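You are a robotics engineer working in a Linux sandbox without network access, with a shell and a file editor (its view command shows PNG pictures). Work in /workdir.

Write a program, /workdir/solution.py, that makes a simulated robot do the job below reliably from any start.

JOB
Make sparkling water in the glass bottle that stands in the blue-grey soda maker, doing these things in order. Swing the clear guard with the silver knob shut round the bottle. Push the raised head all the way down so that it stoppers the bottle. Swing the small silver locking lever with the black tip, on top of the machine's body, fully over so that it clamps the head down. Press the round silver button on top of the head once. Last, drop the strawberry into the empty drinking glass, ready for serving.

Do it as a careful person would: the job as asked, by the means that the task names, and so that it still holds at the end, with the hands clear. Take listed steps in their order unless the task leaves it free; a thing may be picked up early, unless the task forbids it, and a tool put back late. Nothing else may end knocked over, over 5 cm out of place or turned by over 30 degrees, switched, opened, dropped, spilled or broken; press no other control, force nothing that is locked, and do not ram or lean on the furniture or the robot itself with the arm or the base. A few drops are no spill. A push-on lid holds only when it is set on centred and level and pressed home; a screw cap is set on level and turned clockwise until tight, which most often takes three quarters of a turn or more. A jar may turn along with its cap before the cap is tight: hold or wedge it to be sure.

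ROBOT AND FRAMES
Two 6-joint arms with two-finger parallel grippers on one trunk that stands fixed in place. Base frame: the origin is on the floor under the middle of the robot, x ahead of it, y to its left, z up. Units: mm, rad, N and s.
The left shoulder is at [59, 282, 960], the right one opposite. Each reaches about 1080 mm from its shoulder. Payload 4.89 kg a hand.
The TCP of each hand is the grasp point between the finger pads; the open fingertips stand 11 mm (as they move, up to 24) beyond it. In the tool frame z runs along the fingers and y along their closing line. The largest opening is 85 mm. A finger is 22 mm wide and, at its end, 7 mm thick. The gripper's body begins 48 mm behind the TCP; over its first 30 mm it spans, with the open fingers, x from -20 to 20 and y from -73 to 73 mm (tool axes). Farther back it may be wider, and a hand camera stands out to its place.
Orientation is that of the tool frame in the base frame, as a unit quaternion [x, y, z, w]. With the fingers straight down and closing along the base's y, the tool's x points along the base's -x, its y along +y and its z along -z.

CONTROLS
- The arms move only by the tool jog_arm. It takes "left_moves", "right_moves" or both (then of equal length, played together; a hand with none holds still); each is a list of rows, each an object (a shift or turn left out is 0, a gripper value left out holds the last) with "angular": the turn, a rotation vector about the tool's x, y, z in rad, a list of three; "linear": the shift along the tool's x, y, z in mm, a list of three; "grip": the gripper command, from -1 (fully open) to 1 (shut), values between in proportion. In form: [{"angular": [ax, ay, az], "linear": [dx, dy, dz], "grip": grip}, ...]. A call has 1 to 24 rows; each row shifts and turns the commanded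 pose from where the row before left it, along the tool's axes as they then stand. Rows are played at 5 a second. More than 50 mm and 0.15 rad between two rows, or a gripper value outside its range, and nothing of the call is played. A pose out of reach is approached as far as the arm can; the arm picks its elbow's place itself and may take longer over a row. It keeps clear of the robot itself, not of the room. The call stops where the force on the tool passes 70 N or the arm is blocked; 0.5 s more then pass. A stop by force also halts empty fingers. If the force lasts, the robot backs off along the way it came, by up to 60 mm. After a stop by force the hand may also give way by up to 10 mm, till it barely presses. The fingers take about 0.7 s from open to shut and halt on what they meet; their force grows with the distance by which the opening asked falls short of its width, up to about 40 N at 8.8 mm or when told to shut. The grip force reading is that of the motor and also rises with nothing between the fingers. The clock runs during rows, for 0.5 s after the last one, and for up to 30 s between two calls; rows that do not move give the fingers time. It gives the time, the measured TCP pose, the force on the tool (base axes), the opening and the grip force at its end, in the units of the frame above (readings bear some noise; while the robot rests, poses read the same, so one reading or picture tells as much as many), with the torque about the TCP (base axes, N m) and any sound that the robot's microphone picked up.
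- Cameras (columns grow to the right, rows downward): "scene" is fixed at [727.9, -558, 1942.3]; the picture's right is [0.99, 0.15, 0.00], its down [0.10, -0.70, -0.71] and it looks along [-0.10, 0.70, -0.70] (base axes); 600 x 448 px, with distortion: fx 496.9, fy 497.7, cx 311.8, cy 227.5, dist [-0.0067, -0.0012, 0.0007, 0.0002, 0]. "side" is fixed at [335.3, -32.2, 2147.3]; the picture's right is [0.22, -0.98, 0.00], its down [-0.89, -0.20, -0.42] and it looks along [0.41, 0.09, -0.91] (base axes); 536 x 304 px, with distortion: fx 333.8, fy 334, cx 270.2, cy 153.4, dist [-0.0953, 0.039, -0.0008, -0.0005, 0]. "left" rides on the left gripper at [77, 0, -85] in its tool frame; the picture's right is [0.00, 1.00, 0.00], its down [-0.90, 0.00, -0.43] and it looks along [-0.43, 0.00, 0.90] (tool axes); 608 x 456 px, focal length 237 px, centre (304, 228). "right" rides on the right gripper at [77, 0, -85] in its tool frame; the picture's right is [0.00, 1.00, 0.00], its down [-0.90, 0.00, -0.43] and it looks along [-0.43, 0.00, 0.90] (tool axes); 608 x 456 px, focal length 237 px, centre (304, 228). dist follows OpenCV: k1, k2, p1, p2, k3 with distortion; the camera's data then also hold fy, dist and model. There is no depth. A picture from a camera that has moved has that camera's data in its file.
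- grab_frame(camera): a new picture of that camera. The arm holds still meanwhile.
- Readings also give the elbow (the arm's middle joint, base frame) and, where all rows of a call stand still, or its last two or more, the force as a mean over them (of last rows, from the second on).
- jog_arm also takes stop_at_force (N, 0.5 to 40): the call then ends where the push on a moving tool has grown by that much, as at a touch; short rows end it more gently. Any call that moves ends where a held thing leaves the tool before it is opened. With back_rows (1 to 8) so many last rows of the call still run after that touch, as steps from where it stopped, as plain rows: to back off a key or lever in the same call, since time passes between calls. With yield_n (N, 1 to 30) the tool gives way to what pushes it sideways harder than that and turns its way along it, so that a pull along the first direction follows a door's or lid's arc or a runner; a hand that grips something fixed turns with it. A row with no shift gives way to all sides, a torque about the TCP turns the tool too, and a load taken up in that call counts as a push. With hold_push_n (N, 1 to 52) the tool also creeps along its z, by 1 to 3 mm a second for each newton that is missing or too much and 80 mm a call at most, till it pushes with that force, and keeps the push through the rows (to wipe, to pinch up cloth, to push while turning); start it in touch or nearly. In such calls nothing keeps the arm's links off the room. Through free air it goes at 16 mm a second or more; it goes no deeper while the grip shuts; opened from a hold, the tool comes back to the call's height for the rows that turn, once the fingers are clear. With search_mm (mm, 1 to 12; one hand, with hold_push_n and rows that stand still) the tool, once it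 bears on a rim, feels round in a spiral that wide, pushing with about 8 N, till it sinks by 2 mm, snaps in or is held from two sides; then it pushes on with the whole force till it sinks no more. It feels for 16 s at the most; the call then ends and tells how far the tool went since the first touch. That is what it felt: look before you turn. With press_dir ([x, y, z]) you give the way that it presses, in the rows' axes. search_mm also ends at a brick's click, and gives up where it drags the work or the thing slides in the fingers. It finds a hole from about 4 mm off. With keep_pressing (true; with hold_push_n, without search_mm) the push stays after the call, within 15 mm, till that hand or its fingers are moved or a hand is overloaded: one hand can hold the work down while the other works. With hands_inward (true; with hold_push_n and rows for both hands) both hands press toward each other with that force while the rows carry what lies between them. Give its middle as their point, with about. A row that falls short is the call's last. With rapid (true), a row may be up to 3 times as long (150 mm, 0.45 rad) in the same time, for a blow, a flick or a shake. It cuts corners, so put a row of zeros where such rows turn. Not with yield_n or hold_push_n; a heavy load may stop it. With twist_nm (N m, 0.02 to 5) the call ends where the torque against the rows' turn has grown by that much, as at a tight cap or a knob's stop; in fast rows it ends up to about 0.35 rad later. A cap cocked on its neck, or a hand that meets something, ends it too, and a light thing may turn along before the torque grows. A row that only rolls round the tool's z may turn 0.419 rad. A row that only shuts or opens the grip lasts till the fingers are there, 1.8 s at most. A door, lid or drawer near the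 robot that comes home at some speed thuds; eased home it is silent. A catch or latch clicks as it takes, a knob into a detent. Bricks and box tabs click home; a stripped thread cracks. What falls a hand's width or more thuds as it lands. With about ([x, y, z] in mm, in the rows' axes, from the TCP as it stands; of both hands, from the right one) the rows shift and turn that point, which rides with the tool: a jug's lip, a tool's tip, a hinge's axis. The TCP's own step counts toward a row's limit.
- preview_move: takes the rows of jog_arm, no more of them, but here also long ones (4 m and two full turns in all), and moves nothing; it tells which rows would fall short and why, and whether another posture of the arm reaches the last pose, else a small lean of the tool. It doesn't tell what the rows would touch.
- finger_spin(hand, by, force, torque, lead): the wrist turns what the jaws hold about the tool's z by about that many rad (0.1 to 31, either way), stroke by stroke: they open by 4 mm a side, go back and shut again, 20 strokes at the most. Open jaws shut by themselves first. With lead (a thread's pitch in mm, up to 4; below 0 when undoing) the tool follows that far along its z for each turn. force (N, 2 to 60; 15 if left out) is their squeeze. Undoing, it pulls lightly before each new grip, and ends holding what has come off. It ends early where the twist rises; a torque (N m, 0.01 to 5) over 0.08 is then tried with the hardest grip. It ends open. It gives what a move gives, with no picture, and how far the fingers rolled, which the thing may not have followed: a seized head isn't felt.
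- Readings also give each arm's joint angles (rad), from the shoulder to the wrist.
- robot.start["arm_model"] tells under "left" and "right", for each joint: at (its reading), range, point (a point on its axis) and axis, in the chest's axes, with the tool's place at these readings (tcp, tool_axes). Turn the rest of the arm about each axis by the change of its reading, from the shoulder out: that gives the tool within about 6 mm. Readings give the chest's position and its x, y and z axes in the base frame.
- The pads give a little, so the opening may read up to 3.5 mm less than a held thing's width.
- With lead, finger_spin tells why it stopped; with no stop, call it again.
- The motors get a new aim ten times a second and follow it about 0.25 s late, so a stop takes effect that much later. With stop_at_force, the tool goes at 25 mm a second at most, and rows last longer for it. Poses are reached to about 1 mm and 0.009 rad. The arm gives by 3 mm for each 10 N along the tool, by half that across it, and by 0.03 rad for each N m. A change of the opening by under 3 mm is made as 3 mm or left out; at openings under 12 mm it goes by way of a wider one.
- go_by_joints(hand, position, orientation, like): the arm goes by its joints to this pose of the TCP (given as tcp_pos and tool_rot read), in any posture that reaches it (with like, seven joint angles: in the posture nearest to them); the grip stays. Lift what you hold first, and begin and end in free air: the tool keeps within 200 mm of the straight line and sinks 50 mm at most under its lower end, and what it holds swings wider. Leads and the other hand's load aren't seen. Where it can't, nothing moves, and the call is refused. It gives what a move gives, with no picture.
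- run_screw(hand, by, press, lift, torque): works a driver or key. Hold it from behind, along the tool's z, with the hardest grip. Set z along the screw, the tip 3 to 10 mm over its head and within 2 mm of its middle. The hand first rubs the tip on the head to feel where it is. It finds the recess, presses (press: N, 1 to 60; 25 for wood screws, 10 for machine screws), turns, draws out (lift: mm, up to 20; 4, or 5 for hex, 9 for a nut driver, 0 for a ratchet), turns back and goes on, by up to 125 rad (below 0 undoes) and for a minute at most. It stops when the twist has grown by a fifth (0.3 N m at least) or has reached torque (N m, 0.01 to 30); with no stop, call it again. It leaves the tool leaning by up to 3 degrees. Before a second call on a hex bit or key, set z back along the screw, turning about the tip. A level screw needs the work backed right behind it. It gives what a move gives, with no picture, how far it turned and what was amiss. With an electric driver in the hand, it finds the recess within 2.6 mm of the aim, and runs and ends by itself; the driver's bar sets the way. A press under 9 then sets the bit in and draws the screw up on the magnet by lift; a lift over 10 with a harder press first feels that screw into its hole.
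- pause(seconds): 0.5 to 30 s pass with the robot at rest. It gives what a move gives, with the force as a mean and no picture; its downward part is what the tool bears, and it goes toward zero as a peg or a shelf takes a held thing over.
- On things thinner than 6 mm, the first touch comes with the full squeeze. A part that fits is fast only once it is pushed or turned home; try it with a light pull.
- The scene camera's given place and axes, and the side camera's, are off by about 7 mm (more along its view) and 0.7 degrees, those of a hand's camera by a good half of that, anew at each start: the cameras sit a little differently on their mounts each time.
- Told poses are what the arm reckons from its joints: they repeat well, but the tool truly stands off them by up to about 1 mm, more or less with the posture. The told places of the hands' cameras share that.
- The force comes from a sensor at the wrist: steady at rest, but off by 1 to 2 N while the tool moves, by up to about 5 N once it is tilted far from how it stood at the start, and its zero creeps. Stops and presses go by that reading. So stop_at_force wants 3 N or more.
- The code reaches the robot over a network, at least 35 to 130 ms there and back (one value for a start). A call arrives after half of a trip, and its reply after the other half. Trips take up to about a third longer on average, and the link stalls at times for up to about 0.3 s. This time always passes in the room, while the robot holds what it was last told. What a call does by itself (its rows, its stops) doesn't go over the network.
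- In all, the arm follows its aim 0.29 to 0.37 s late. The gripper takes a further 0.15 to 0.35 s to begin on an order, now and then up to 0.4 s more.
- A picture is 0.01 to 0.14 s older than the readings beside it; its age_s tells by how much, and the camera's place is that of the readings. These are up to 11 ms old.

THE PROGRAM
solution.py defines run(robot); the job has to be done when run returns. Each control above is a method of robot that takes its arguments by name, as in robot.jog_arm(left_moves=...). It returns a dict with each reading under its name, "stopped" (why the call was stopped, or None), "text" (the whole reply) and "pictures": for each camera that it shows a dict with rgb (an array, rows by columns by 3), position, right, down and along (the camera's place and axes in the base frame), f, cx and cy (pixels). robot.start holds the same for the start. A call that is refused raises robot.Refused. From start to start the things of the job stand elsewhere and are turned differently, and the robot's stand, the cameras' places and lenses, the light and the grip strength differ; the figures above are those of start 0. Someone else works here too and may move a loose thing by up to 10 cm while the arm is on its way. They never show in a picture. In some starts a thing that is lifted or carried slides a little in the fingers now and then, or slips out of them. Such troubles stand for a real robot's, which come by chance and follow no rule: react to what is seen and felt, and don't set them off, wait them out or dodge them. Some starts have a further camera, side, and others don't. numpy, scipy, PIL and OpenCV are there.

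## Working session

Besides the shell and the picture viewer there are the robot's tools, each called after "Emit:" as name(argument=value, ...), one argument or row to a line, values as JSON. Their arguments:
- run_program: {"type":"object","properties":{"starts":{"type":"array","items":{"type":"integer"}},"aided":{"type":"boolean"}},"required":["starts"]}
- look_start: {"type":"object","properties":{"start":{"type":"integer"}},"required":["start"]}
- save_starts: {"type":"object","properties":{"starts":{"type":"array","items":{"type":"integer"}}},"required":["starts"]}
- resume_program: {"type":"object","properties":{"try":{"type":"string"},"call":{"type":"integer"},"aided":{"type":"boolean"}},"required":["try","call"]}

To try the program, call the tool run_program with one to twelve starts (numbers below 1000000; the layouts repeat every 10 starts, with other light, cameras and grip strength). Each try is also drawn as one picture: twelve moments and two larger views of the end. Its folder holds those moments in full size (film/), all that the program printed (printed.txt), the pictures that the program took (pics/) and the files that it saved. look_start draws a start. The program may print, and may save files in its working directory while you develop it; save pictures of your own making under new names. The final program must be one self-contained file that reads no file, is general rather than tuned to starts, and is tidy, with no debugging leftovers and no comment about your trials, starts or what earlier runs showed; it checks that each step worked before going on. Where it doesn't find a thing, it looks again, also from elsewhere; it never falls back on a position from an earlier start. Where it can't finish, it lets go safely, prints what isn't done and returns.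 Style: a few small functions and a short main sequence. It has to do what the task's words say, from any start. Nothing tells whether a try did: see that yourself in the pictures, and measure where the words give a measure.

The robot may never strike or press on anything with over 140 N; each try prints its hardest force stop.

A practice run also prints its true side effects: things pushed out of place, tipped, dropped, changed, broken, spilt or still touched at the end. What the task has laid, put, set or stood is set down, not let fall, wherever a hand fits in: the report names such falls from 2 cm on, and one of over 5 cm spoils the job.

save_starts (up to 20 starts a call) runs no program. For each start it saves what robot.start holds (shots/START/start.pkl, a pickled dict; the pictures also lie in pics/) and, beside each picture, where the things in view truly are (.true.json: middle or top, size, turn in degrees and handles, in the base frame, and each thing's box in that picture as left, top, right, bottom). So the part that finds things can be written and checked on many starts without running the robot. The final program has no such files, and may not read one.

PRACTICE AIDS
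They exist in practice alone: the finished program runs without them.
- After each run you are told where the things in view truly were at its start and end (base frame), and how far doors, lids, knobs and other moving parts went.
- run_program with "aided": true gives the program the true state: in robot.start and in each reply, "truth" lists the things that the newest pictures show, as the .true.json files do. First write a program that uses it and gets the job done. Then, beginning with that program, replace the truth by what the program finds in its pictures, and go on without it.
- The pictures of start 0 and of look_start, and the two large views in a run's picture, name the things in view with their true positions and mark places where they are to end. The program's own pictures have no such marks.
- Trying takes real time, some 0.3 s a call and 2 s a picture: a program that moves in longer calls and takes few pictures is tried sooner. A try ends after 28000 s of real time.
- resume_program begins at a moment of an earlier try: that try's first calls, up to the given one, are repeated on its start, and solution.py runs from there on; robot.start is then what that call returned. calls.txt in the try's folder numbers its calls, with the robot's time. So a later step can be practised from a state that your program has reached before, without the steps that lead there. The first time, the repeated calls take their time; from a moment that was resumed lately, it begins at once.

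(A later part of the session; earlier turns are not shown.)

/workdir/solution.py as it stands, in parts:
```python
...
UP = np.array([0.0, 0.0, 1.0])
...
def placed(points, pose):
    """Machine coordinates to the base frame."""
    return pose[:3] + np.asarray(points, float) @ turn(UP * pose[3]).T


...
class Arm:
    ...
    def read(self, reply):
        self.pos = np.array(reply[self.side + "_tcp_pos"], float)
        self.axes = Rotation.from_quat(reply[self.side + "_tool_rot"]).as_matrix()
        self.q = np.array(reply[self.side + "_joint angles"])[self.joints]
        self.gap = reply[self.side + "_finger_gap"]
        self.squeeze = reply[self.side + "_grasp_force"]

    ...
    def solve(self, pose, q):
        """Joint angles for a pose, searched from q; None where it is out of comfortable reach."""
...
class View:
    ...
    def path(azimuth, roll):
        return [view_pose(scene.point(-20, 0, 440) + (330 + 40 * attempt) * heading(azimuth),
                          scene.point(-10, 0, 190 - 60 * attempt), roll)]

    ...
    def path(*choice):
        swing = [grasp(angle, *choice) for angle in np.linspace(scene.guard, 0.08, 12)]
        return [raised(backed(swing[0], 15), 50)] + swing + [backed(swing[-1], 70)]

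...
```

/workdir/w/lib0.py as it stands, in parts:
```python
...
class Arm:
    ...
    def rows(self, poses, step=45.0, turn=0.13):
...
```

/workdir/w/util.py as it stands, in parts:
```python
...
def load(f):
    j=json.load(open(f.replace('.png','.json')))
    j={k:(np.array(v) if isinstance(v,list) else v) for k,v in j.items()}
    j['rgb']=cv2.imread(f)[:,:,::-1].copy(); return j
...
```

View /workdir/w/o.png

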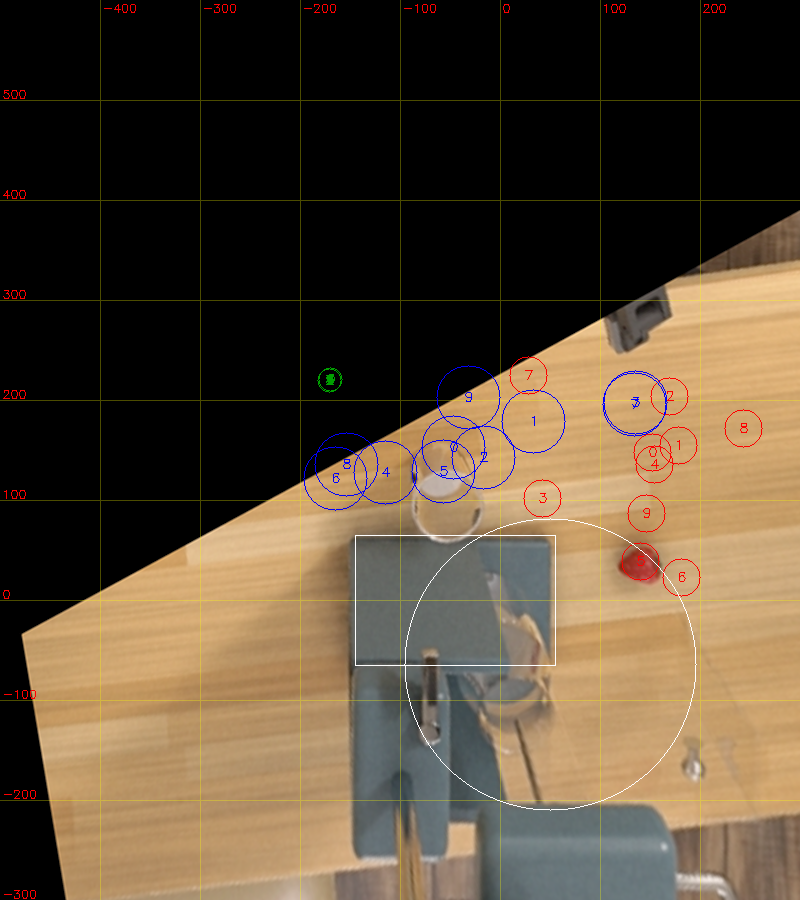

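```bash
cd /workdir && nproc && cat > w/mc.py <<'EOF'
"""Whole job on random layouts with a kinematic stand-in: mc.py first last [wide]"""
import sys,time,io,contextlib,os; sys.path.insert(0,'w')
os.environ['OMP_NUM_THREADS']='1';os.environ['OPENBLAS_NUM_THREADS']='1'
import numpy as np,pickle,cv2
from scipy.spatial.transform import Rotation
from multiprocessing import Pool
SRC=open('solution.py').read().split('_LOG = open')[0]
START=pickle.load(open('shots/0/start.pkl','rb'))
WIDE='wide' in sys.argv;V='v' in sys.argv
def trial(seed):
    ns={};exec(SRC,ns);g=type('G',(),ns);log=[]
    ns['NOTE']=lambda *a:log.append(' '.join(map(str,a)));ns['LOG']=lambda *a:None
    r=np.random.default_rng(seed);UP=ns['UP'];placed=ns['placed']
    rob=np.array([r.choice([430,480,530]+[380,580]*WIDE),r.choice([510,560,610]+[460,660]*WIDE),0.])
    yaw=np.radians(135+WIDE*r.uniform(-10,10));M=np.r_[-ns['turn'](UP*np.radians(135))@rob+UP*952,yaw]
    def dm(p): return min(np.hypot(*np.maximum(np.abs(p-[-45,0])-[100,65],0)),np.hypot(*np.maximum(np.abs(p-[120,-50])-[70,30],0)))
    while 1:
        G=r.uniform([-180,40],[200,240]);B=r.uniform([-60,0],[260,240])
        W=[placed(np.r_[p,0],M) for p in(G,B)]
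        if dm(G)>52 and dm(B)>34 and np.hypot(*(G-B))>80 and np.hypot(*(G-[-170,220]))>70 and all(420<w[0]<820 for w in W):break
    class F:
        Refused=ZeroDivisionError
        def __init__(s):
            s.start=START;s.st={k:v for k,v in START.items() if k!='pictures'};s.st.update(stopped=None,text='')
            s.arm={k:ns['Arm'](s,k) for k in('left','right')};s.glass,s.berry=W;s.yaw=r.uniform(-np.pi,np.pi);s.held=None;s.rows=0;s.far=0;s.carry=0
        def jog_arm(s,left_moves=None,right_moves=None,**kw):
            side='left' if left_moves else 'right';a=s.arm[side];rows=left_moves or right_moves;s.st['stopped']=None
            if kw and np.linalg.norm(rows[0]['linear'])<=1.5 and a.pos[2]>1030: rows=rows[:(len(rows)+1)//2];s.st['stopped']='touch'
            for w in rows:
                s.rows+=1
                a.pos=a.pos+a.axes@np.array(w.get('linear',[0,0,0.]));a.axes=a.axes@cv2.Rodrigues(np.array(w.get('angular',[0,0,0.])))[0]
                pad=a.pos+14*a.axes[:,2];az=ns['bearing'](a.axes[:,0])
                if s.held=='berry': s.carry=max(s.carry,pad[2]-966)
                if 'grip' in w:
                    gap=42.5*(1-w['grip']);sq=0
                    if s.held=='berry': s.berry=np.r_[pad[:2],952];s.yaw+=az;s.held=None
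                    elif s.held=='glass': s.glass=np.r_[pad[:2],952];s.held=None
                    elif 20<gap<40 and np.linalg.norm(pad-s.berry)<25: s.held='berry';s.yaw-=az;gap=32;sq=7
                    elif 50<gap<63 and np.linalg.norm(pad-s.glass-UP*80)<15: s.held='glass';gap=63;sq=20
                    elif 15<gap<20: gap=22
                    s.st[side+'_finger_gap']=gap;s.st[side+'_grasp_force']=sq
                q=a.solve((a.pos,a.axes),a.q)
                if q is None: s.far+=1
                else: a.q=q
            s.st[side+'_tcp_pos']=a.pos;s.st[side+'_tool_rot']=Rotation.from_matrix(a.axes).as_quat();s.st[side+'_joint angles']=np.insert(a.q,2,0)
            return dict(s.st)
    f=F()
    def observe(sc,*a,**k):
        sc.machine=M;sc.glass=f.glass.copy();sc.berry=f.berry.copy();sc.leaves=f.yaw;sc.seen={'machine','glass','strawberry'};return sc.seen
    def bare(sc,p):
        l=(p-M[:3])@ns['turn'](UP*yaw)
        return -190<l[1]<290 and l[0]<300 and dm(l[:2])>40 and np.linalg.norm(p-f.glass)>70
    ns.update(observe=observe,is_bare=bare,find_guard=lambda sc,v:np.pi/2 if sc.guard is None else sc.guard)
    ns['Scene'].picture=lambda *a:None
    t=time.process_time();o=io.StringIO()
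    with contextlib.redirect_stdout(o): ns['run'](f)
    if V: print('\n'.join(log))
    rooms=[int(l.split()[-1]) for l in log if l.startswith('choose')]
    return seed,rob[:2].astype(int).tolist(),G.round().tolist(),B.round().tolist(),o.getvalue().strip()[:110],f.rows,f.far,round(time.process_time()-t,1),min(rooms+[99]),round(f.carry)
if __name__=='__main__':
    with Pool() as p: R=p.map(trial,range(int(sys.argv[1]),int(sys.argv[2])),1)
    bad=[x for x in R if x[4]]
    for x in bad: print(*x[:5])
    print(len(bad),'of',len(R),'failed; max cpu',max(x[7] for x in R),'max far',max(x[6] for x in R),'rooms<6',sum(x[8]<6 for x in R),'carry',np.percentile([x[9] for x in R],[50,90,100]))
EOF
time python3 w/mc.py 0 200
```

```text
2
0 [530, 560] [130.0, 41.0] [214.0, 8.0] Stopped: the glass stands in the guard's way. Not done: shut the guard, push the head down, swing the locking 
1 [480, 560] [4.0, 236.0] [248.0, 174.0] Stopped: the guard does not stay shut. Not done: shut the guard, push the head down, swing the locking lever o
2 [530, 510] [129.0, 58.0] [132.0, 175.0] Stopped: the glass stands in the guard's way. Not done: shut the guard, push the head down, swing the locking 
3 [530, 510] [124.0, 156.0] [-30.0, 104.0] Stopped: the guard does not stay shut. Not done: shut the guard, push the head down, swing the locking lever o
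4 [530, 610] [125.0, 75.0] [219.0, 131.0] Stopped: the glass stands in the guard's way. Not done: shut the guard, push the head down, swing the locking 
5 [530, 610] [161.0, 209.0] [66.0, 118.0] Stopped: the guard does not stay shut. Not done: shut the guard, push the head down, swing the locking lever o
6 [480, 560] [143.0, 126.0] [141.0, 29.0] Stopped: no arm gets there with room to spare. Not done: shut the guard, push the head down, swing the locking
7 [530, 560] [115.0, 85.0] [36.0, 210.0] Stopped: the glass stands in the guard's way. Not done: shut the guard, push the head down, swing the locking 
8 [530, 510] [-59.0, 198.0] [218.0, 94.0] Stopped: the guard does not stay shut. Not done: shut the guard, push the head down, swing the locking lever o
9 [480, 610] [49.0, 196.0] [169.0, 220.0] Stopped: the guard does not stay shut. Not done: shut the guard, push the head down, swing the locking lever o
10 [530, 610] [134.0, 227.0] [-14.0, 179.0] Stopped: the guard does not stay shut. Not done: shut the guard, push the head down, swing the locking lever o
11 [430, 510] [-40.0, 142.0] [152.0, 66.0] Stopped: the guard does not stay shut. Not done: shut the guard, push the head down, swing the locking lever o
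12 [480, 510] [-22.0, 131.0] [90.0, 223.0] Stopped: the guard does not stay shut. Not done: shut the guard, push the head down, swing the locking lever o
13 [530, 610] [128.0, 92.0] [-35.0, 227.0] Stopped: the glass stands in the guard's way. Not done: shut the guard, push the head down, swing the locking 
14 [430, 610] [87.0, 212.0] [145.0, 132.0] Stopped: the guard does not stay shut. Not done: shut the guard, push the head down, swing the locking lever o
15 [530, 610] [93.0, 109.0] [86.0, 234.0] Stopped: the glass stands in the guard's way. Not done: shut the guard, push the head down, swing the locking 
16 [480, 560] [152.0, 211.0] [-46.0, 193.0] Stopped: the guard does not stay shut. Not done: shut the guard, push the head down, swing the locking lever o
17 [530, 610] [-83.0, 161.0] [-33.0, 239.0] Stopped: the guard does not stay shut. Not done: shut the guard, push the head down, swing the locking lever o
18 [530, 560] [65.0, 155.0] [92.0, 29.0] Stopped: the guard does not stay shut. Not done: shut the guard, push the head down, swing the locking lever o
19 [480, 560] [117.0, 148.0] [40.0, 220.0] Stopped: the guard does not stay shut. Not done: shut the guard, push the head down, swing the locking lever o
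20 [530, 510] [84.0, 181.0] [188.0, 42.0] Stopped: the guard does not stay shut. Not done: shut the guard, push the head down, swing the locking lever o
21 [430, 610] [-105.0, 174.0] [258.0, 50.0] Stopped: the guard does not stay shut. Not done: shut the guard, push the head down, swing the locking lever o
22 [530, 560] [144.0, 207.0] [-44.0, 133.0] Stopped: the guard does not stay shut. Not done: shut the guard, push the head down, swing the locking lever o
23 [430, 610] [-65.0, 118.0] [113.0, 164.0] Stopped: the guard does not stay shut. Not done: shut the guard, push the head down, swing the locking lever o
24 [480, 510] [38.0, 141.0] [121.0, 137.0] Stopped: the guard does not stay shut. Not done: shut the guard, push the head down, swing the locking lever o
25 [480, 510] [-124.0, 148.0] [131.0, 190.0] Stopped: the guard does not stay shut. Not done: shut the guard, push the head down, swing the locking lever o
26 [530, 560] [97.0, 226.0] [244.0, 38.0] Stopped: the guard does not stay shut. Not done: shut the guard, push the head down, swing the locking lever o
27 [430, 610] [120.0, 130.0] [147.0, 215.0] Stopped: the guard does not stay shut. Not done: shut the guard, push the head down, swing the locking lever o
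28 [480, 610] [-55.0, 204.0] [201.0, 17.0] Stopped: the guard does not stay shut. Not done: shut the guard, push the head down, swing the locking lever o
29 [530, 510] [33.0, 233.0] [10.0, 100.0] Stopped: the guard does not stay shut. Not done: shut the guard, push the head down, swing the locking lever o
30 [430, 510] [-85.0, 169.0] [229.0, 94.0] Stopped: the guard does not stay shut. Not done: shut the guard, push the head down, swing the locking lever o
31 [480, 610] [44.0, 237.0] [166.0, 50.0] Stopped: the guard does not stay shut. Not done: shut the guard, push the head down, swing the locking lever o
32 [530, 510] [-60.0, 149.0] [132.0, 219.0] Stopped: the guard does not stay shut. Not done: shut the guard, push the head down, swing the locking lever o
33 [530, 560] [107.0, 149.0] [5.0, 124.0] Stopped: the guard does not stay shut. Not done: shut the guard, push the head down, swing the locking lever o
34 [430, 510] [-88.0, 170.0] [95.0, 189.0] Stopped: the guard does not stay shut. Not done: shut the guard, push the head down, swing the locking lever o
35 [430, 560] [129.0, 73.0] [253.0, 86.0] Stopped: the glass stands in the guard's way. Not done: shut the guard, push the head down, swing the locking 
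36 [480, 510] [-55.0, 122.0] [150.0, 224.0] Stopped: the guard does not stay shut. Not done: shut the guard, push the head down, swing the locking lever o
37 [430, 610] [159.0, 200.0] [134.0, 52.0] Stopped: the guard does not stay shut. Not done: shut the guard, push the head down, swing the locking lever o
38 [430, 560] [94.0, 167.0] [238.0, 9.0] Stopped: the guard does not stay shut. Not done: shut the guard, push the head down, swing the locking lever o
39 [530, 560] [-95.0, 136.0] [121.0, 234.0] Stopped: the guard does not stay shut. Not done: shut the guard, push the head down, swing the locking lever o
40 [480, 610] [178.0, 52.0] [161.0, 221.0] Stopped: the glass stands in the guard's way. Not done: shut the guard, push the head down, swing the locking 
41 [480, 610] [98.0, 212.0] [48.0, 103.0] Stopped: the guard does not stay shut. Not done: shut the guard, push the head down, swing the locking lever o
42 [430, 610] [146.0, 179.0] [-30.0, 234.0] Stopped: the guard does not stay shut. Not done: shut the guard, push the head down, swing the locking lever o
43 [480, 560] [139.0, 147.0] [95.0, 227.0] Stopped: the guard does not stay shut. Not done: shut the guard, push the head down, swing the locking lever o
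44 [530, 510] [191.0, 95.0] [159.0, 184.0] Stopped: the guard does not stay shut. Not done: shut the guard, push the head down, swing the locking lever o
45 [530, 560] [58.0, 208.0] [172.0, 127.0] Stopped: the guard does not stay shut. Not done: shut the guard, push the head down, swing the locking lever o
46 [480, 610] [-76.0, 164.0] [239.0, 20.0] Stopped: the guard does not stay shut. Not done: shut the guard, push the head down, swing the locking lever o
47 [430, 610] [198.0, 210.0] [154.0, 109.0] Stopped: the guard does not stay shut. Not done: shut the guard, push the head down, swing the locking lever o
48 [430, 560] [15.0, 179.0] [149.0, 207.0] Stopped: the guard does not stay shut. Not done: shut the guard, push the head down, swing the locking lever o
49 [430, 560] [115.0, 239.0] [103.0, 27.0] Stopped: the guard does not stay shut. Not done: shut the guard, push the head down, swing the locking lever o
50 [530, 610] [28.0, 235.0] [16.0, 155.0] Stopped: the guard does not stay shut. Not done: shut the guard, push the head down, swing the locking lever o
51 [480, 610] [126.0, 187.0] [75.0, 118.0] Stopped: the guard does not stay shut. Not done: shut the guard, push the head down, swing the locking lever o
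52 [530, 560] [193.0, 53.0] [97.0, 98.0] Stopped: the guard does not stay shut. Not done: shut the guard, push the head down, swing the locking lever o
53 [530, 510] [131.0, 178.0] [259.0, 185.0] Stopped: the guard does not stay shut. Not done: shut the guard, push the head down, swing the locking lever o
54 [430, 510] [-168.0, 128.0] [142.0, 40.0] Stopped: the guard does not stay shut. Not done: shut the guard, push the head down, swing the locking lever o
55 [530, 610] [88.0, 229.0] [-38.0, 118.0] Stopped: the guard does not stay shut. Not done: shut the guard, push the head down, swing the locking lever o
56 [480, 610] [193.0, 185.0] [114.0, 57.0] Stopped: the guard does not stay shut. Not done: shut the guard, push the head down, swing the locking lever o
57 [430, 610] [-90.0, 220.0] [214.0, 180.0] Stopped: the guard does not stay shut. Not done: shut the guard, push the head down, swing the locking lever o
58 [480, 510] [-0.0, 215.0] [91.0, 197.0] Stopped: the guard does not stay shut. Not done: shut the guard, push the head down, swing the locking lever o
59 [530, 560] [159.0, 197.0] [150.0, 57.0] Stopped: the guard does not stay shut. Not done: shut the guard, push the head down, swing the locking lever o
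60 [430, 510] [49.0, 154.0] [108.0, 50.0] Stopped: the guard does not stay shut. Not done: shut the guard, push the head down, swing the locking lever o
61 [480, 560] [199.0, 230.0] [2.0, 165.0] Stopped: the guard does not stay shut. Not done: shut the guard, push the head down, swing the locking lever o
62 [480, 560] [117.0, 98.0] [162.0, 222.0] Stopped: the glass stands in the guard's way. Not done: shut the guard, push the head down, swing the locking 
63 [480, 560] [116.0, 117.0] [62.0, 209.0] Stopped: the guard does not stay shut. Not done: shut the guard, push the head down, swing the locking lever o
64 [480, 610] [185.0, 152.0] [102.0, 188.0] Stopped: the guard does not stay shut. Not done: shut the guard, push the head down, swing the locking lever o
65 [430, 510] [-38.0, 211.0] [141.0, 116.0] Stopped: the guard does not stay shut. Not done: shut the guard, push the head down, swing the locking lever o
66 [530, 610] [-141.0, 128.0] [87.0, 218.0] Stopped: the guard does not stay shut. Not done: shut the guard, push the head down, swing the locking lever o
67 [530, 560] [125.0, 61.0] [-28.0, 132.0] Stopped: the glass stands in the guard's way. Not done: shut the guard, push the head down, swing the locking 
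68 [480, 560] [76.0, 165.0] [252.0, 166.0] Stopped: the guard does not stay shut. Not done: shut the guard, push the head down, swing the locking lever o
69 [430, 560] [27.0, 127.0] [-57.0, 163.0] Stopped: the guard does not stay shut. Not done: shut the guard, push the head down, swing the locking lever o
70 [480, 560] [-58.0, 233.0] [177.0, 110.0] Stopped: the guard does not stay shut. Not done: shut the guard, push the head down, swing the locking lever o
71 [530, 510] [127.0, 115.0] [40.0, 159.0] Stopped: the guard does not stay shut. Not done: shut the guard, push the head down, swing the locking lever o
72 [530, 610] [13.0, 153.0] [187.0, 124.0] Stopped: the guard does not stay shut. Not done: shut the guard, push the head down, swing the locking lever o
73 [530, 560] [145.0, 74.0] [210.0, 174.0] Stopped: the glass stands in the guard's way. Not done: shut the guard, push the head down, swing the locking 
74 [430, 610] [16.0, 232.0] [137.0, 234.0] Stopped: the guard does not stay shut. Not done: shut the guard, push the head down, swing the locking lever o
75 [480, 510] [138.0, 75.0] [-7.0, 189.0] Stopped: the glass stands in the guard's way. Not done: shut the guard, push the head down, swing the locking 
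76 [480, 610] [-3.0, 134.0] [245.0, 129.0] Stopped: the guard does not stay shut. Not done: shut the guard, push the head down, swing the locking lever o
77 [430, 610] [124.0, 58.0] [60.0, 190.0] Stopped: the glass stands in the guard's way. Not done: shut the guard, push the head down, swing the locking 
78 [530, 560] [17.0, 207.0] [59.0, 137.0] Stopped: the guard does not stay shut. Not done: shut the guard, push the head down, swing the locking lever o
79 [430, 610] [182.0, 51.0] [220.0, 201.0] Stopped: the glass stands in the guard's way. Not done: shut the guard, push the head down, swing the locking 
80 [530, 610] [62.0, 195.0] [178.0, 37.0] Stopped: the guard does not stay shut. Not done: shut the guard, push the head down, swing the locking lever o
81 [430, 560] [167.0, 162.0] [82.0, 121.0] Stopped: the guard does not stay shut. Not done: shut the guard, push the head down, swing the locking lever o
82 [530, 610] [-97.0, 236.0] [71.0, 225.0] Stopped: the guard does not stay shut. Not done: shut the guard, push the head down, swing the locking lever o
83 [530, 510] [157.0, 121.0] [59.0, 143.0] Stopped: the guard does not stay shut. Not done: shut the guard, push the head down, swing the locking lever o
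84 [480, 610] [105.0, 217.0] [13.0, 176.0] Stopped: the guard does not stay shut. Not done: shut the guard, push the head down, swing the locking lever o
85 [530, 510] [-4.0, 136.0] [222.0, 190.0] Stopped: the guard does not stay shut. Not done: shut the guard, push the head down, swing the locking lever o
86 [530, 560] [-101.0, 203.0] [185.0, 207.0] Stopped: the guard does not stay shut. Not done: shut the guard, push the head down, swing the locking lever o
87 [480, 560] [25.0, 140.0] [174.0, 72.0] Stopped: the guard does not stay shut. Not done: shut the guard, push the head down, swing the locking lever o
88 [480, 510] [82.0, 178.0] [152.0, 29.0] Stopped: the guard does not stay shut. Not done: shut the guard, push the head down, swing the locking lever o
89 [530, 560] [8.0, 229.0] [226.0, 60.0] Stopped: the guard does not stay shut. Not done: shut the guard, push the head down, swing the locking lever o
90 [480, 560] [17.0, 124.0] [163.0, 30.0] Stopped: the guard does not stay shut. Not done: shut the guard, push the head down, swing the locking lever o
91 [530, 510] [131.0, 99.0] [207.0, 217.0] Stopped: the glass stands in the guard's way. Not done: shut the guard, push the head down, swing the locking 
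92 [480, 560] [11.0, 120.0] [196.0, 238.0] Stopped: the guard does not stay shut. Not done: shut the guard, push the head down, swing the locking lever o
93 [530, 610] [191.0, 240.0] [-12.0, 167.0] Stopped: the guard does not stay shut. Not done: shut the guard, push the head down, swing the locking lever o
94 [430, 510] [9.0, 202.0] [219.0, 34.0] Stopped: the guard does not stay shut. Not done: shut the guard, push the head down, swing the locking lever o
95 [480, 560] [-82.0, 140.0] [32.0, 182.0] Stopped: the guard does not stay shut. Not done: shut the guard, push the head down, swing the locking lever o
96 [530, 610] [28.0, 138.0] [110.0, 164.0] Stopped: the guard does not stay shut. Not done: shut the guard, push the head down, swing the locking lever o
97 [430, 610] [178.0, 74.0] [71.0, 202.0] Stopped: the guard does not stay shut. Not done: shut the guard, push the head down, swing the locking lever o
< truncated lines 100-106 >
...t. Not done: shut the guard, push the head down, swing the locking lever o
105 [430, 560] [156.0, 148.0] [136.0, 68.0] Stopped: the guard does not stay shut. Not done: shut the guard, push the head down, swing the locking lever o
106 [480, 610] [-133.0, 133.0] [249.0, 33.0] Stopped: the guard does not stay shut. Not done: shut the guard, push the head down, swing the locking lever o
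107 [430, 560] [11.0, 187.0] [97.0, 18.0] Stopped: the guard does not stay shut. Not done: shut the guard, push the head down, swing the locking lever o
108 [430, 610] [1.0, 219.0] [81.0, 148.0] Stopped: the guard does not stay shut. Not done: shut the guard, push the head down, swing the locking lever o
109 [480, 560] [-122.0, 141.0] [114.0, 240.0] Stopped: the guard does not stay shut. Not done: shut the guard, push the head down, swing the locking lever o
110 [480, 610] [91.0, 140.0] [17.0, 210.0] Stopped: the guard does not stay shut. Not done: shut the guard, push the head down, swing the locking lever o
111 [480, 510] [12.0, 172.0] [186.0, 26.0] Stopped: the guard does not stay shut. Not done: shut the guard, push the head down, swing the locking lever o
112 [430, 510] [123.0, 43.0] [-35.0, 119.0] Stopped: the glass stands in the guard's way. Not done: shut the guard, push the head down, swing the locking 
113 [430, 510] [-125.0, 162.0] [87.0, 240.0] Stopped: the guard does not stay shut. Not done: shut the guard, push the head down, swing the locking lever o
114 [430, 610] [-15.0, 181.0] [135.0, 155.0] Stopped: the guard does not stay shut. Not done: shut the guard, push the head down, swing the locking lever o
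115 [480, 610] [-16.0, 175.0] [141.0, 205.0] Stopped: the guard does not stay shut. Not done: shut the guard, push the head down, swing the locking lever o
116 [430, 510] [-66.0, 149.0] [40.0, 120.0] Stopped: the guard does not stay shut. Not done: shut the guard, push the head down, swing the locking lever o
117 [430, 610] [85.0, 118.0] [-2.0, 134.0] Stopped: the guard does not stay shut. Not done: shut the guard, push the head down, swing the locking lever o
118 [480, 610] [1.0, 162.0] [101.0, 145.0] Stopped: the guard does not stay shut. Not done: shut the guard, push the head down, swing the locking lever o
119 [480, 610] [-89.0, 232.0] [110.0, 21.0] Stopped: the guard does not stay shut. Not done: shut the guard, push the head down, swing the locking lever o
120 [430, 610] [-85.0, 171.0] [125.0, 135.0] Stopped: the guard does not stay shut. Not done: shut the guard, push the head down, swing the locking lever o
121 [430, 560] [116.0, 174.0] [242.0, 101.0] Stopped: the guard does not stay shut. Not done: shut the guard, push the head down, swing the locking lever o
122 [530, 610] [114.0, 55.0] [230.0, 222.0] Stopped: the glass stands in the guard's way. Not done: shut the guard, push the head down, swing the locking 
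123 [430, 610] [171.0, 95.0] [202.0, 214.0] Stopped: the guard does not stay shut. Not done: shut the guard, push the head down, swing the locking lever o
124 [530, 610] [143.0, 212.0] [249.0, 41.0] Stopped: the guard does not stay shut. Not done: shut the guard, push the head down, swing the locking lever o
125 [480, 610] [121.0, 134.0] [214.0, 141.0] Stopped: the guard does not stay shut. Not done: shut the guard, push the head down, swing the locking lever o
126 [430, 510] [116.0, 61.0] [-27.0, 115.0] Stopped: the glass stands in the guard's way. Not done: shut the guard, push the head down, swing the locking 
127 [480, 510] [-66.0, 222.0] [41.0, 141.0] Stopped: the guard does not stay shut. Not done: shut the guard, push the head down, swing the locking lever o
128 [530, 560] [170.0, 209.0] [103.0, 99.0] Stopped: the guard does not stay shut. Not done: shut the guard, push the head down, swing the locking lever o
129 [480, 560] [166.0, 111.0] [234.0, 69.0] Stopped: the guard does not stay shut. Not done: shut the guard, push the head down, swing the locking lever o
130 [530, 560] [-64.0, 121.0] [181.0, 110.0] Stopped: the guard does not stay shut. Not done: shut the guard, push the head down, swing the locking lever o
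131 [480, 560] [119.0, 180.0] [171.0, 31.0] Stopped: the guard does not stay shut. Not done: shut the guard, push the head down, swing the locking lever o
132 [530, 510] [103.0, 216.0] [208.0, 146.0] Stopped: the guard does not stay shut. Not done: shut the guard, push the head down, swing the locking lever o
133 [480, 610] [-43.0, 155.0] [131.0, 57.0] Stopped: the guard does not stay shut. Not done: shut the guard, push the head down, swing the locking lever o
134 [530, 610] [110.0, 51.0] [28.0, 102.0] Stopped: the glass stands in the guard's way. Not done: shut the guard, push the head down, swing the locking 
135 [480, 560] [-82.0, 183.0] [94.0, 75.0] Stopped: the guard does not stay shut. Not done: shut the guard, push the head down, swing the locking lever o
136 [530, 510] [179.0, 83.0] [-4.0, 194.0] Stopped: the guard does not stay shut. Not done: shut the guard, push the head down, swing the locking lever o
137 [480, 610] [-18.0, 165.0] [90.0, 114.0] Stopped: the guard does not stay shut. Not done: shut the guard, push the head down, swing the locking lever o
138 [480, 560] [33.0, 228.0] [216.0, 142.0] Stopped: the guard does not stay shut. Not done: shut the guard, push the head down, swing the locking lever o
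139 [480, 560] [113.0, 86.0] [218.0, 182.0] Stopped: the glass stands in the guard's way. Not done: shut the guard, push the head down, swing the locking 
140 [480, 610] [-59.0, 188.0] [178.0, 69.0] Stopped: the guard does not stay shut. Not done: shut the guard, push the head down, swing the locking lever o
141 [480, 610] [100.0, 121.0] [-34.0, 196.0] Stopped: the guard does not stay shut. Not done: shut the guard, push the head down, swing the locking lever o
142 [430, 510] [102.0, 95.0] [208.0, 17.0] Stopped: the glass stands in the guard's way. Not done: shut the guard, push the head down, swing the locking 
143 [530, 560] [12.0, 171.0] [166.0, 212.0] Stopped: the guard does not stay shut. Not done: shut the guard, push the head down, swing the locking lever o
144 [430, 610] [178.0, 205.0] [99.0, 37.0] Stopped: the guard does not stay shut. Not done: shut the guard, push the head down, swing the locking lever o
145 [480, 560] [151.0, 82.0] [222.0, 164.0] Stopped: the glass stands in the guard's way. Not done: shut the guard, push the head down, swing the locking 
146 [530, 610] [177.0, 107.0] [-27.0, 110.0] Stopped: the guard does not stay shut. Not done: shut the guard, push the head down, swing the locking lever o
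147 [430, 610] [61.0, 150.0] [188.0, 68.0] Stopped: the guard does not stay shut. Not done: shut the guard, push the head down, swing the locking lever o
148 [430, 560] [52.0, 240.0] [258.0, 76.0] Stopped: the guard does not stay shut. Not done: shut the guard, push the head down, swing the locking lever o
149 [430, 510] [6.0, 239.0] [162.0, 110.0] Stopped: the guard does not stay shut. Not done: shut the guard, push the head down, swing the locking lever o
150 [480, 510] [118.0, 107.0] [160.0, 176.0] Stopped: the guard does not stay shut. Not done: shut the guard, push the head down, swing the locking lever o
151 [530, 560] [154.0, 67.0] [199.0, 205.0] Stopped: the glass stands in the guard's way. Not done: shut the guard, push the head down, swing the locking 
152 [530, 510] [-161.0, 148.0] [113.0, 189.0] Stopped: the guard does not stay shut. Not done: shut the guard, push the head down, swing the locking lever o
153 [530, 610] [-33.0, 156.0] [235.0, 2.0] Stopped: the guard does not stay shut. Not done: shut the guard, push the head down, swing the locking lever o
154 [430, 560] [20.0, 215.0] [227.0, 53.0] Stopped: the guard does not stay shut. Not done: shut the guard, push the head down, swing the locking lever o
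155 [430, 510] [88.0, 152.0] [204.0, 111.0] Stopped: the guard does not stay shut. Not done: shut the guard, push the head down, swing the locking lever o
156 [530, 510] [183.0, 125.0] [-20.0, 210.0] Stopped: the guard does not stay shut. Not done: shut the guard, push the head down, swing the locking lever o
157 [430, 510] [52.0, 120.0] [161.0, 144.0] Stopped: the guard does not stay shut. Not done: shut the guard, push the head down, swing the locking lever o
158 [480, 610] [46.0, 159.0] [178.0, 237.0] Stopped: the guard does not stay shut. Not done: shut the guard, push the head down, swing the locking lever o
159 [530, 610] [-6.0, 153.0] [174.0, 226.0] Stopped: the guard does not stay shut. Not done: shut the guard, push the head down, swing the locking lever o
160 [430, 560] [-45.0, 169.0] [143.0, 87.0] Stopped: the guard does not stay shut. Not done: shut the guard, push the head down, swing the locking lever o
161 [530, 560] [46.0, 229.0] [140.0, 227.0] Stopped: the guard does not stay shut. Not done: shut the guard, push the head down, swing the locking lever o
162 [480, 510] [65.0, 203.0] [-59.0, 143.0] Stopped: the guard does not stay shut. Not done: shut the guard, push the head down, swing the locking lever o
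163 [480, 610] [36.0, 200.0] [20.0, 121.0] Stopped: the guard does not stay shut. Not done: shut the guard, push the head down, swing the locking lever o
164 [480, 510] [-52.0, 132.0] [159.0, 209.0] Stopped: the guard does not stay shut. Not done: shut the guard, push the head down, swing the locking lever o
165 [480, 560] [113.0, 229.0] [215.0, 28.0] Stopped: the guard does not stay shut. Not done: shut the guard, push the head down, swing the locking lever o
166 [530, 610] [-52.0, 232.0] [91.0, 169.0] Stopped: the guard does not stay shut. Not done: shut the guard, push the head down, swing the locking lever o
167 [530, 510] [-39.0, 201.0] [234.0, 73.0] Stopped: the guard does not stay shut. Not done: shut the guard, push the head down, swing the locking lever o
168 [480, 510] [131.0, 201.0] [133.0, 83.0] Stopped: the guard does not stay shut. Not done: shut the guard, push the head down, swing the locking lever o
169 [530, 560] [117.0, 183.0] [161.0, 24.0] Stopped: the guard does not stay shut. Not done: shut the guard, push the head down, swing the locking lever o
170 [530, 610] [146.0, 233.0] [-0.0, 234.0] Stopped: the guard does not stay shut. Not done: shut the guard, push the head down, swing the locking lever o
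171 [530, 510] [-31.0, 129.0] [226.0, 144.0] Stopped: the guard does not stay shut. Not done: shut the guard, push the head down, swing the locking lever o
172 [480, 510] [-175.0, 119.0] [170.0, 71.0] Stopped: the guard does not stay shut. Not done: shut the guard, push the head down, swing the locking lever o
173 [530, 510] [-74.0, 138.0] [48.0, 152.0] Stopped: the guard does not stay shut. Not done: shut the guard, push the head down, swing the locking lever o
174 [480, 610] [171.0, 122.0] [-24.0, 130.0] Stopped: the guard does not stay shut. Not done: shut the guard, push the head down, swing the locking lever o
175 [530, 560] [91.0, 195.0] [237.0, 209.0] Stopped: the guard does not stay shut. Not done: shut the guard, push the head down, swing the locking lever o
176 [430, 610] [174.0, 214.0] [203.0, 86.0] Stopped: the guard does not stay shut. Not done: shut the guard, push the head down, swing the locking lever o
177 [530, 560] [45.0, 148.0] [203.0, 40.0] Stopped: the guard does not stay shut. Not done: shut the guard, push the head down, swing the locking lever o
178 [480, 610] [104.0, 224.0] [15.0, 225.0] Stopped: the guard does not stay shut. Not done: shut the guard, push the head down, swing the locking lever o
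179 [530, 610] [-58.0, 216.0] [66.0, 229.0] Stopped: the guard does not stay shut. Not done: shut the guard, push the head down, swing the locking lever o
180 [430, 560] [-67.0, 232.0] [215.0, 48.0] Stopped: the guard does not stay shut. Not done: shut the guard, push the head down, swing the locking lever o
181 [530, 610] [-9.0, 160.0] [223.0, 131.0] Stopped: the guard does not stay shut. Not done: shut the guard, push the head down, swing the locking lever o
182 [530, 510] [-150.0, 143.0] [107.0, 39.0] Stopped: the guard does not stay shut. Not done: shut the guard, push the head down, swing the locking lever o
183 [530, 610] [146.0, 112.0] [52.0, 130.0] Stopped: the guard does not stay shut. Not done: shut the guard, push the head down, swing the locking lever o
184 [480, 510] [154.0, 184.0] [197.0, 57.0] Stopped: the guard does not stay shut. Not done: shut the guard, push the head down, swing the locking lever o
185 [430, 510] [64.0, 137.0] [166.0, 77.0] Stopped: the guard does not stay shut. Not done: shut the guard, push the head down, swing the locking lever o
186 [430, 560] [-82.0, 142.0] [91.0, 211.0] Stopped: the guard does not stay shut. Not done: shut the guard, push the head down, swing the locking lever o
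187 [480, 510] [-43.0, 196.0] [4.0, 100.0] Stopped: no arm gets there with room to spare. Not done: shut the guard, push the head down, swing the locking
188 [480, 510] [-78.0, 184.0] [53.0, 104.0] Stopped: the guard does not stay shut. Not done: shut the guard, push the head down, swing the locking lever o
189 [480, 560] [184.0, 98.0] [230.0, 8.0] Stopped: the guard does not stay shut. Not done: shut the guard, push the head down, swing the locking lever o
190 [430, 560] [196.0, 171.0] [128.0, 213.0] Stopped: the guard does not stay shut. Not done: shut the guard, push the head down, swing the locking lever o
191 [430, 610] [-142.0, 120.0] [129.0, 165.0] Stopped: the guard does not stay shut. Not done: shut the guard, push the head down, swing the locking lever o
192 [530, 560] [134.0, 151.0] [187.0, 235.0] Stopped: the guard does not stay shut. Not done: shut the guard, push the head down, swing the locking lever o
193 [480, 560] [4.0, 137.0] [128.0, 186.0] Stopped: the guard does not stay shut. Not done: shut the guard, push the head down, swing the locking lever o
194 [530, 610] [-80.0, 136.0] [89.0, 229.0] Stopped: the guard does not stay shut. Not done: shut the guard, push the head down, swing the locking lever o
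195 [430, 510] [-117.0, 170.0] [126.0, 154.0] Stopped: the guard does not stay shut. Not done: shut the guard, push the head down, swing the locking lever o
196 [430, 610] [124.0, 130.0] [-51.0, 173.0] Stopped: the guard does not stay shut. Not done: shut the guard, push the head down, swing the locking lever o
197 [530, 610] [124.0, 154.0] [43.0, 212.0] Stopped: the guard does not stay shut. Not done: shut the guard, push the head down, swing the locking lever o
198 [480, 610] [-147.0, 154.0] [191.0, 216.0] Stopped: the guard does not stay shut. Not done: shut the guard, push the head down, swing the locking lever o
199 [480, 610] [185.0, 224.0] [-8.0, 233.0] Stopped: the guard does not stay shut. Not done: shut the guard, push the head down, swing the locking lever o
200 of 200 failed; max cpu 5.9 max far 12 rooms<6 3 carry [  0.  80. 208.]
real	1m30.352s
user	2m56.636s
sys	0m1.783s
```

```bash
cd /workdir && python3 - <<'EOF'
s=open('w/mc.py').read()
s=s.replace("np.linalg.norm(rows[0]['linear'])<=1.5","max(np.linalg.norm(w['linear']) for w in rows)<=1.5 and len(rows)>3")
s=s.replace("o.getvalue().strip()[:110]","o.getvalue().strip().replace('Stopped: ','').replace('Not done: ','')[:62]")
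s=s.replace("    for x in bad: print(*x[:5])","    import collections;C=collections.Counter()\n    for x in bad:\n        C[x[4]]+=1\n        if C[x[4]]<=7: print(*x[:5])\n    print(C)")
open('w/mc.py','w').write(s)
EOF
time python3 w/mc.py 0 200
```

```text
0 [530, 560] [130.0, 41.0] [214.0, 8.0] the glass stands in the guard's way. shut the guard, push the 
2 [530, 510] [129.0, 58.0] [132.0, 175.0] the glass stands in the guard's way. shut the guard, push the 
4 [530, 610] [125.0, 75.0] [219.0, 131.0] the glass stands in the guard's way. shut the guard, push the 
6 [480, 560] [143.0, 126.0] [141.0, 29.0] no arm gets there with room to spare. shut the guard, push the
7 [530, 560] [115.0, 85.0] [36.0, 210.0] the glass stands in the guard's way. shut the guard, push the 
13 [530, 610] [128.0, 92.0] [-35.0, 227.0] the glass stands in the guard's way. shut the guard, push the 
15 [530, 610] [93.0, 109.0] [86.0, 234.0] the glass stands in the guard's way. shut the guard, push the 
35 [430, 560] [129.0, 73.0] [253.0, 86.0] the glass stands in the guard's way. shut the guard, push the 
163 [480, 610] [36.0, 200.0] [20.0, 121.0] no arm gets there with room to spare. drop the strawberry into
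187 [480, 510] [-43.0, 196.0] [4.0, 100.0] no arm gets there with room to spare. shut the guard, push the
Counter({"the glass stands in the guard's way. shut the guard, push the ": 23, 'no arm gets there with room to spare. shut the guard, push the': 2, 'no arm gets there with room to spare. drop the strawberry into': 1})
26 of 200 failed; max cpu 6.9 max far 2 rooms<6 3 carry [174. 174. 412.]
real	1m32.621s
user	3m2.183s
sys	0m1.429s
```

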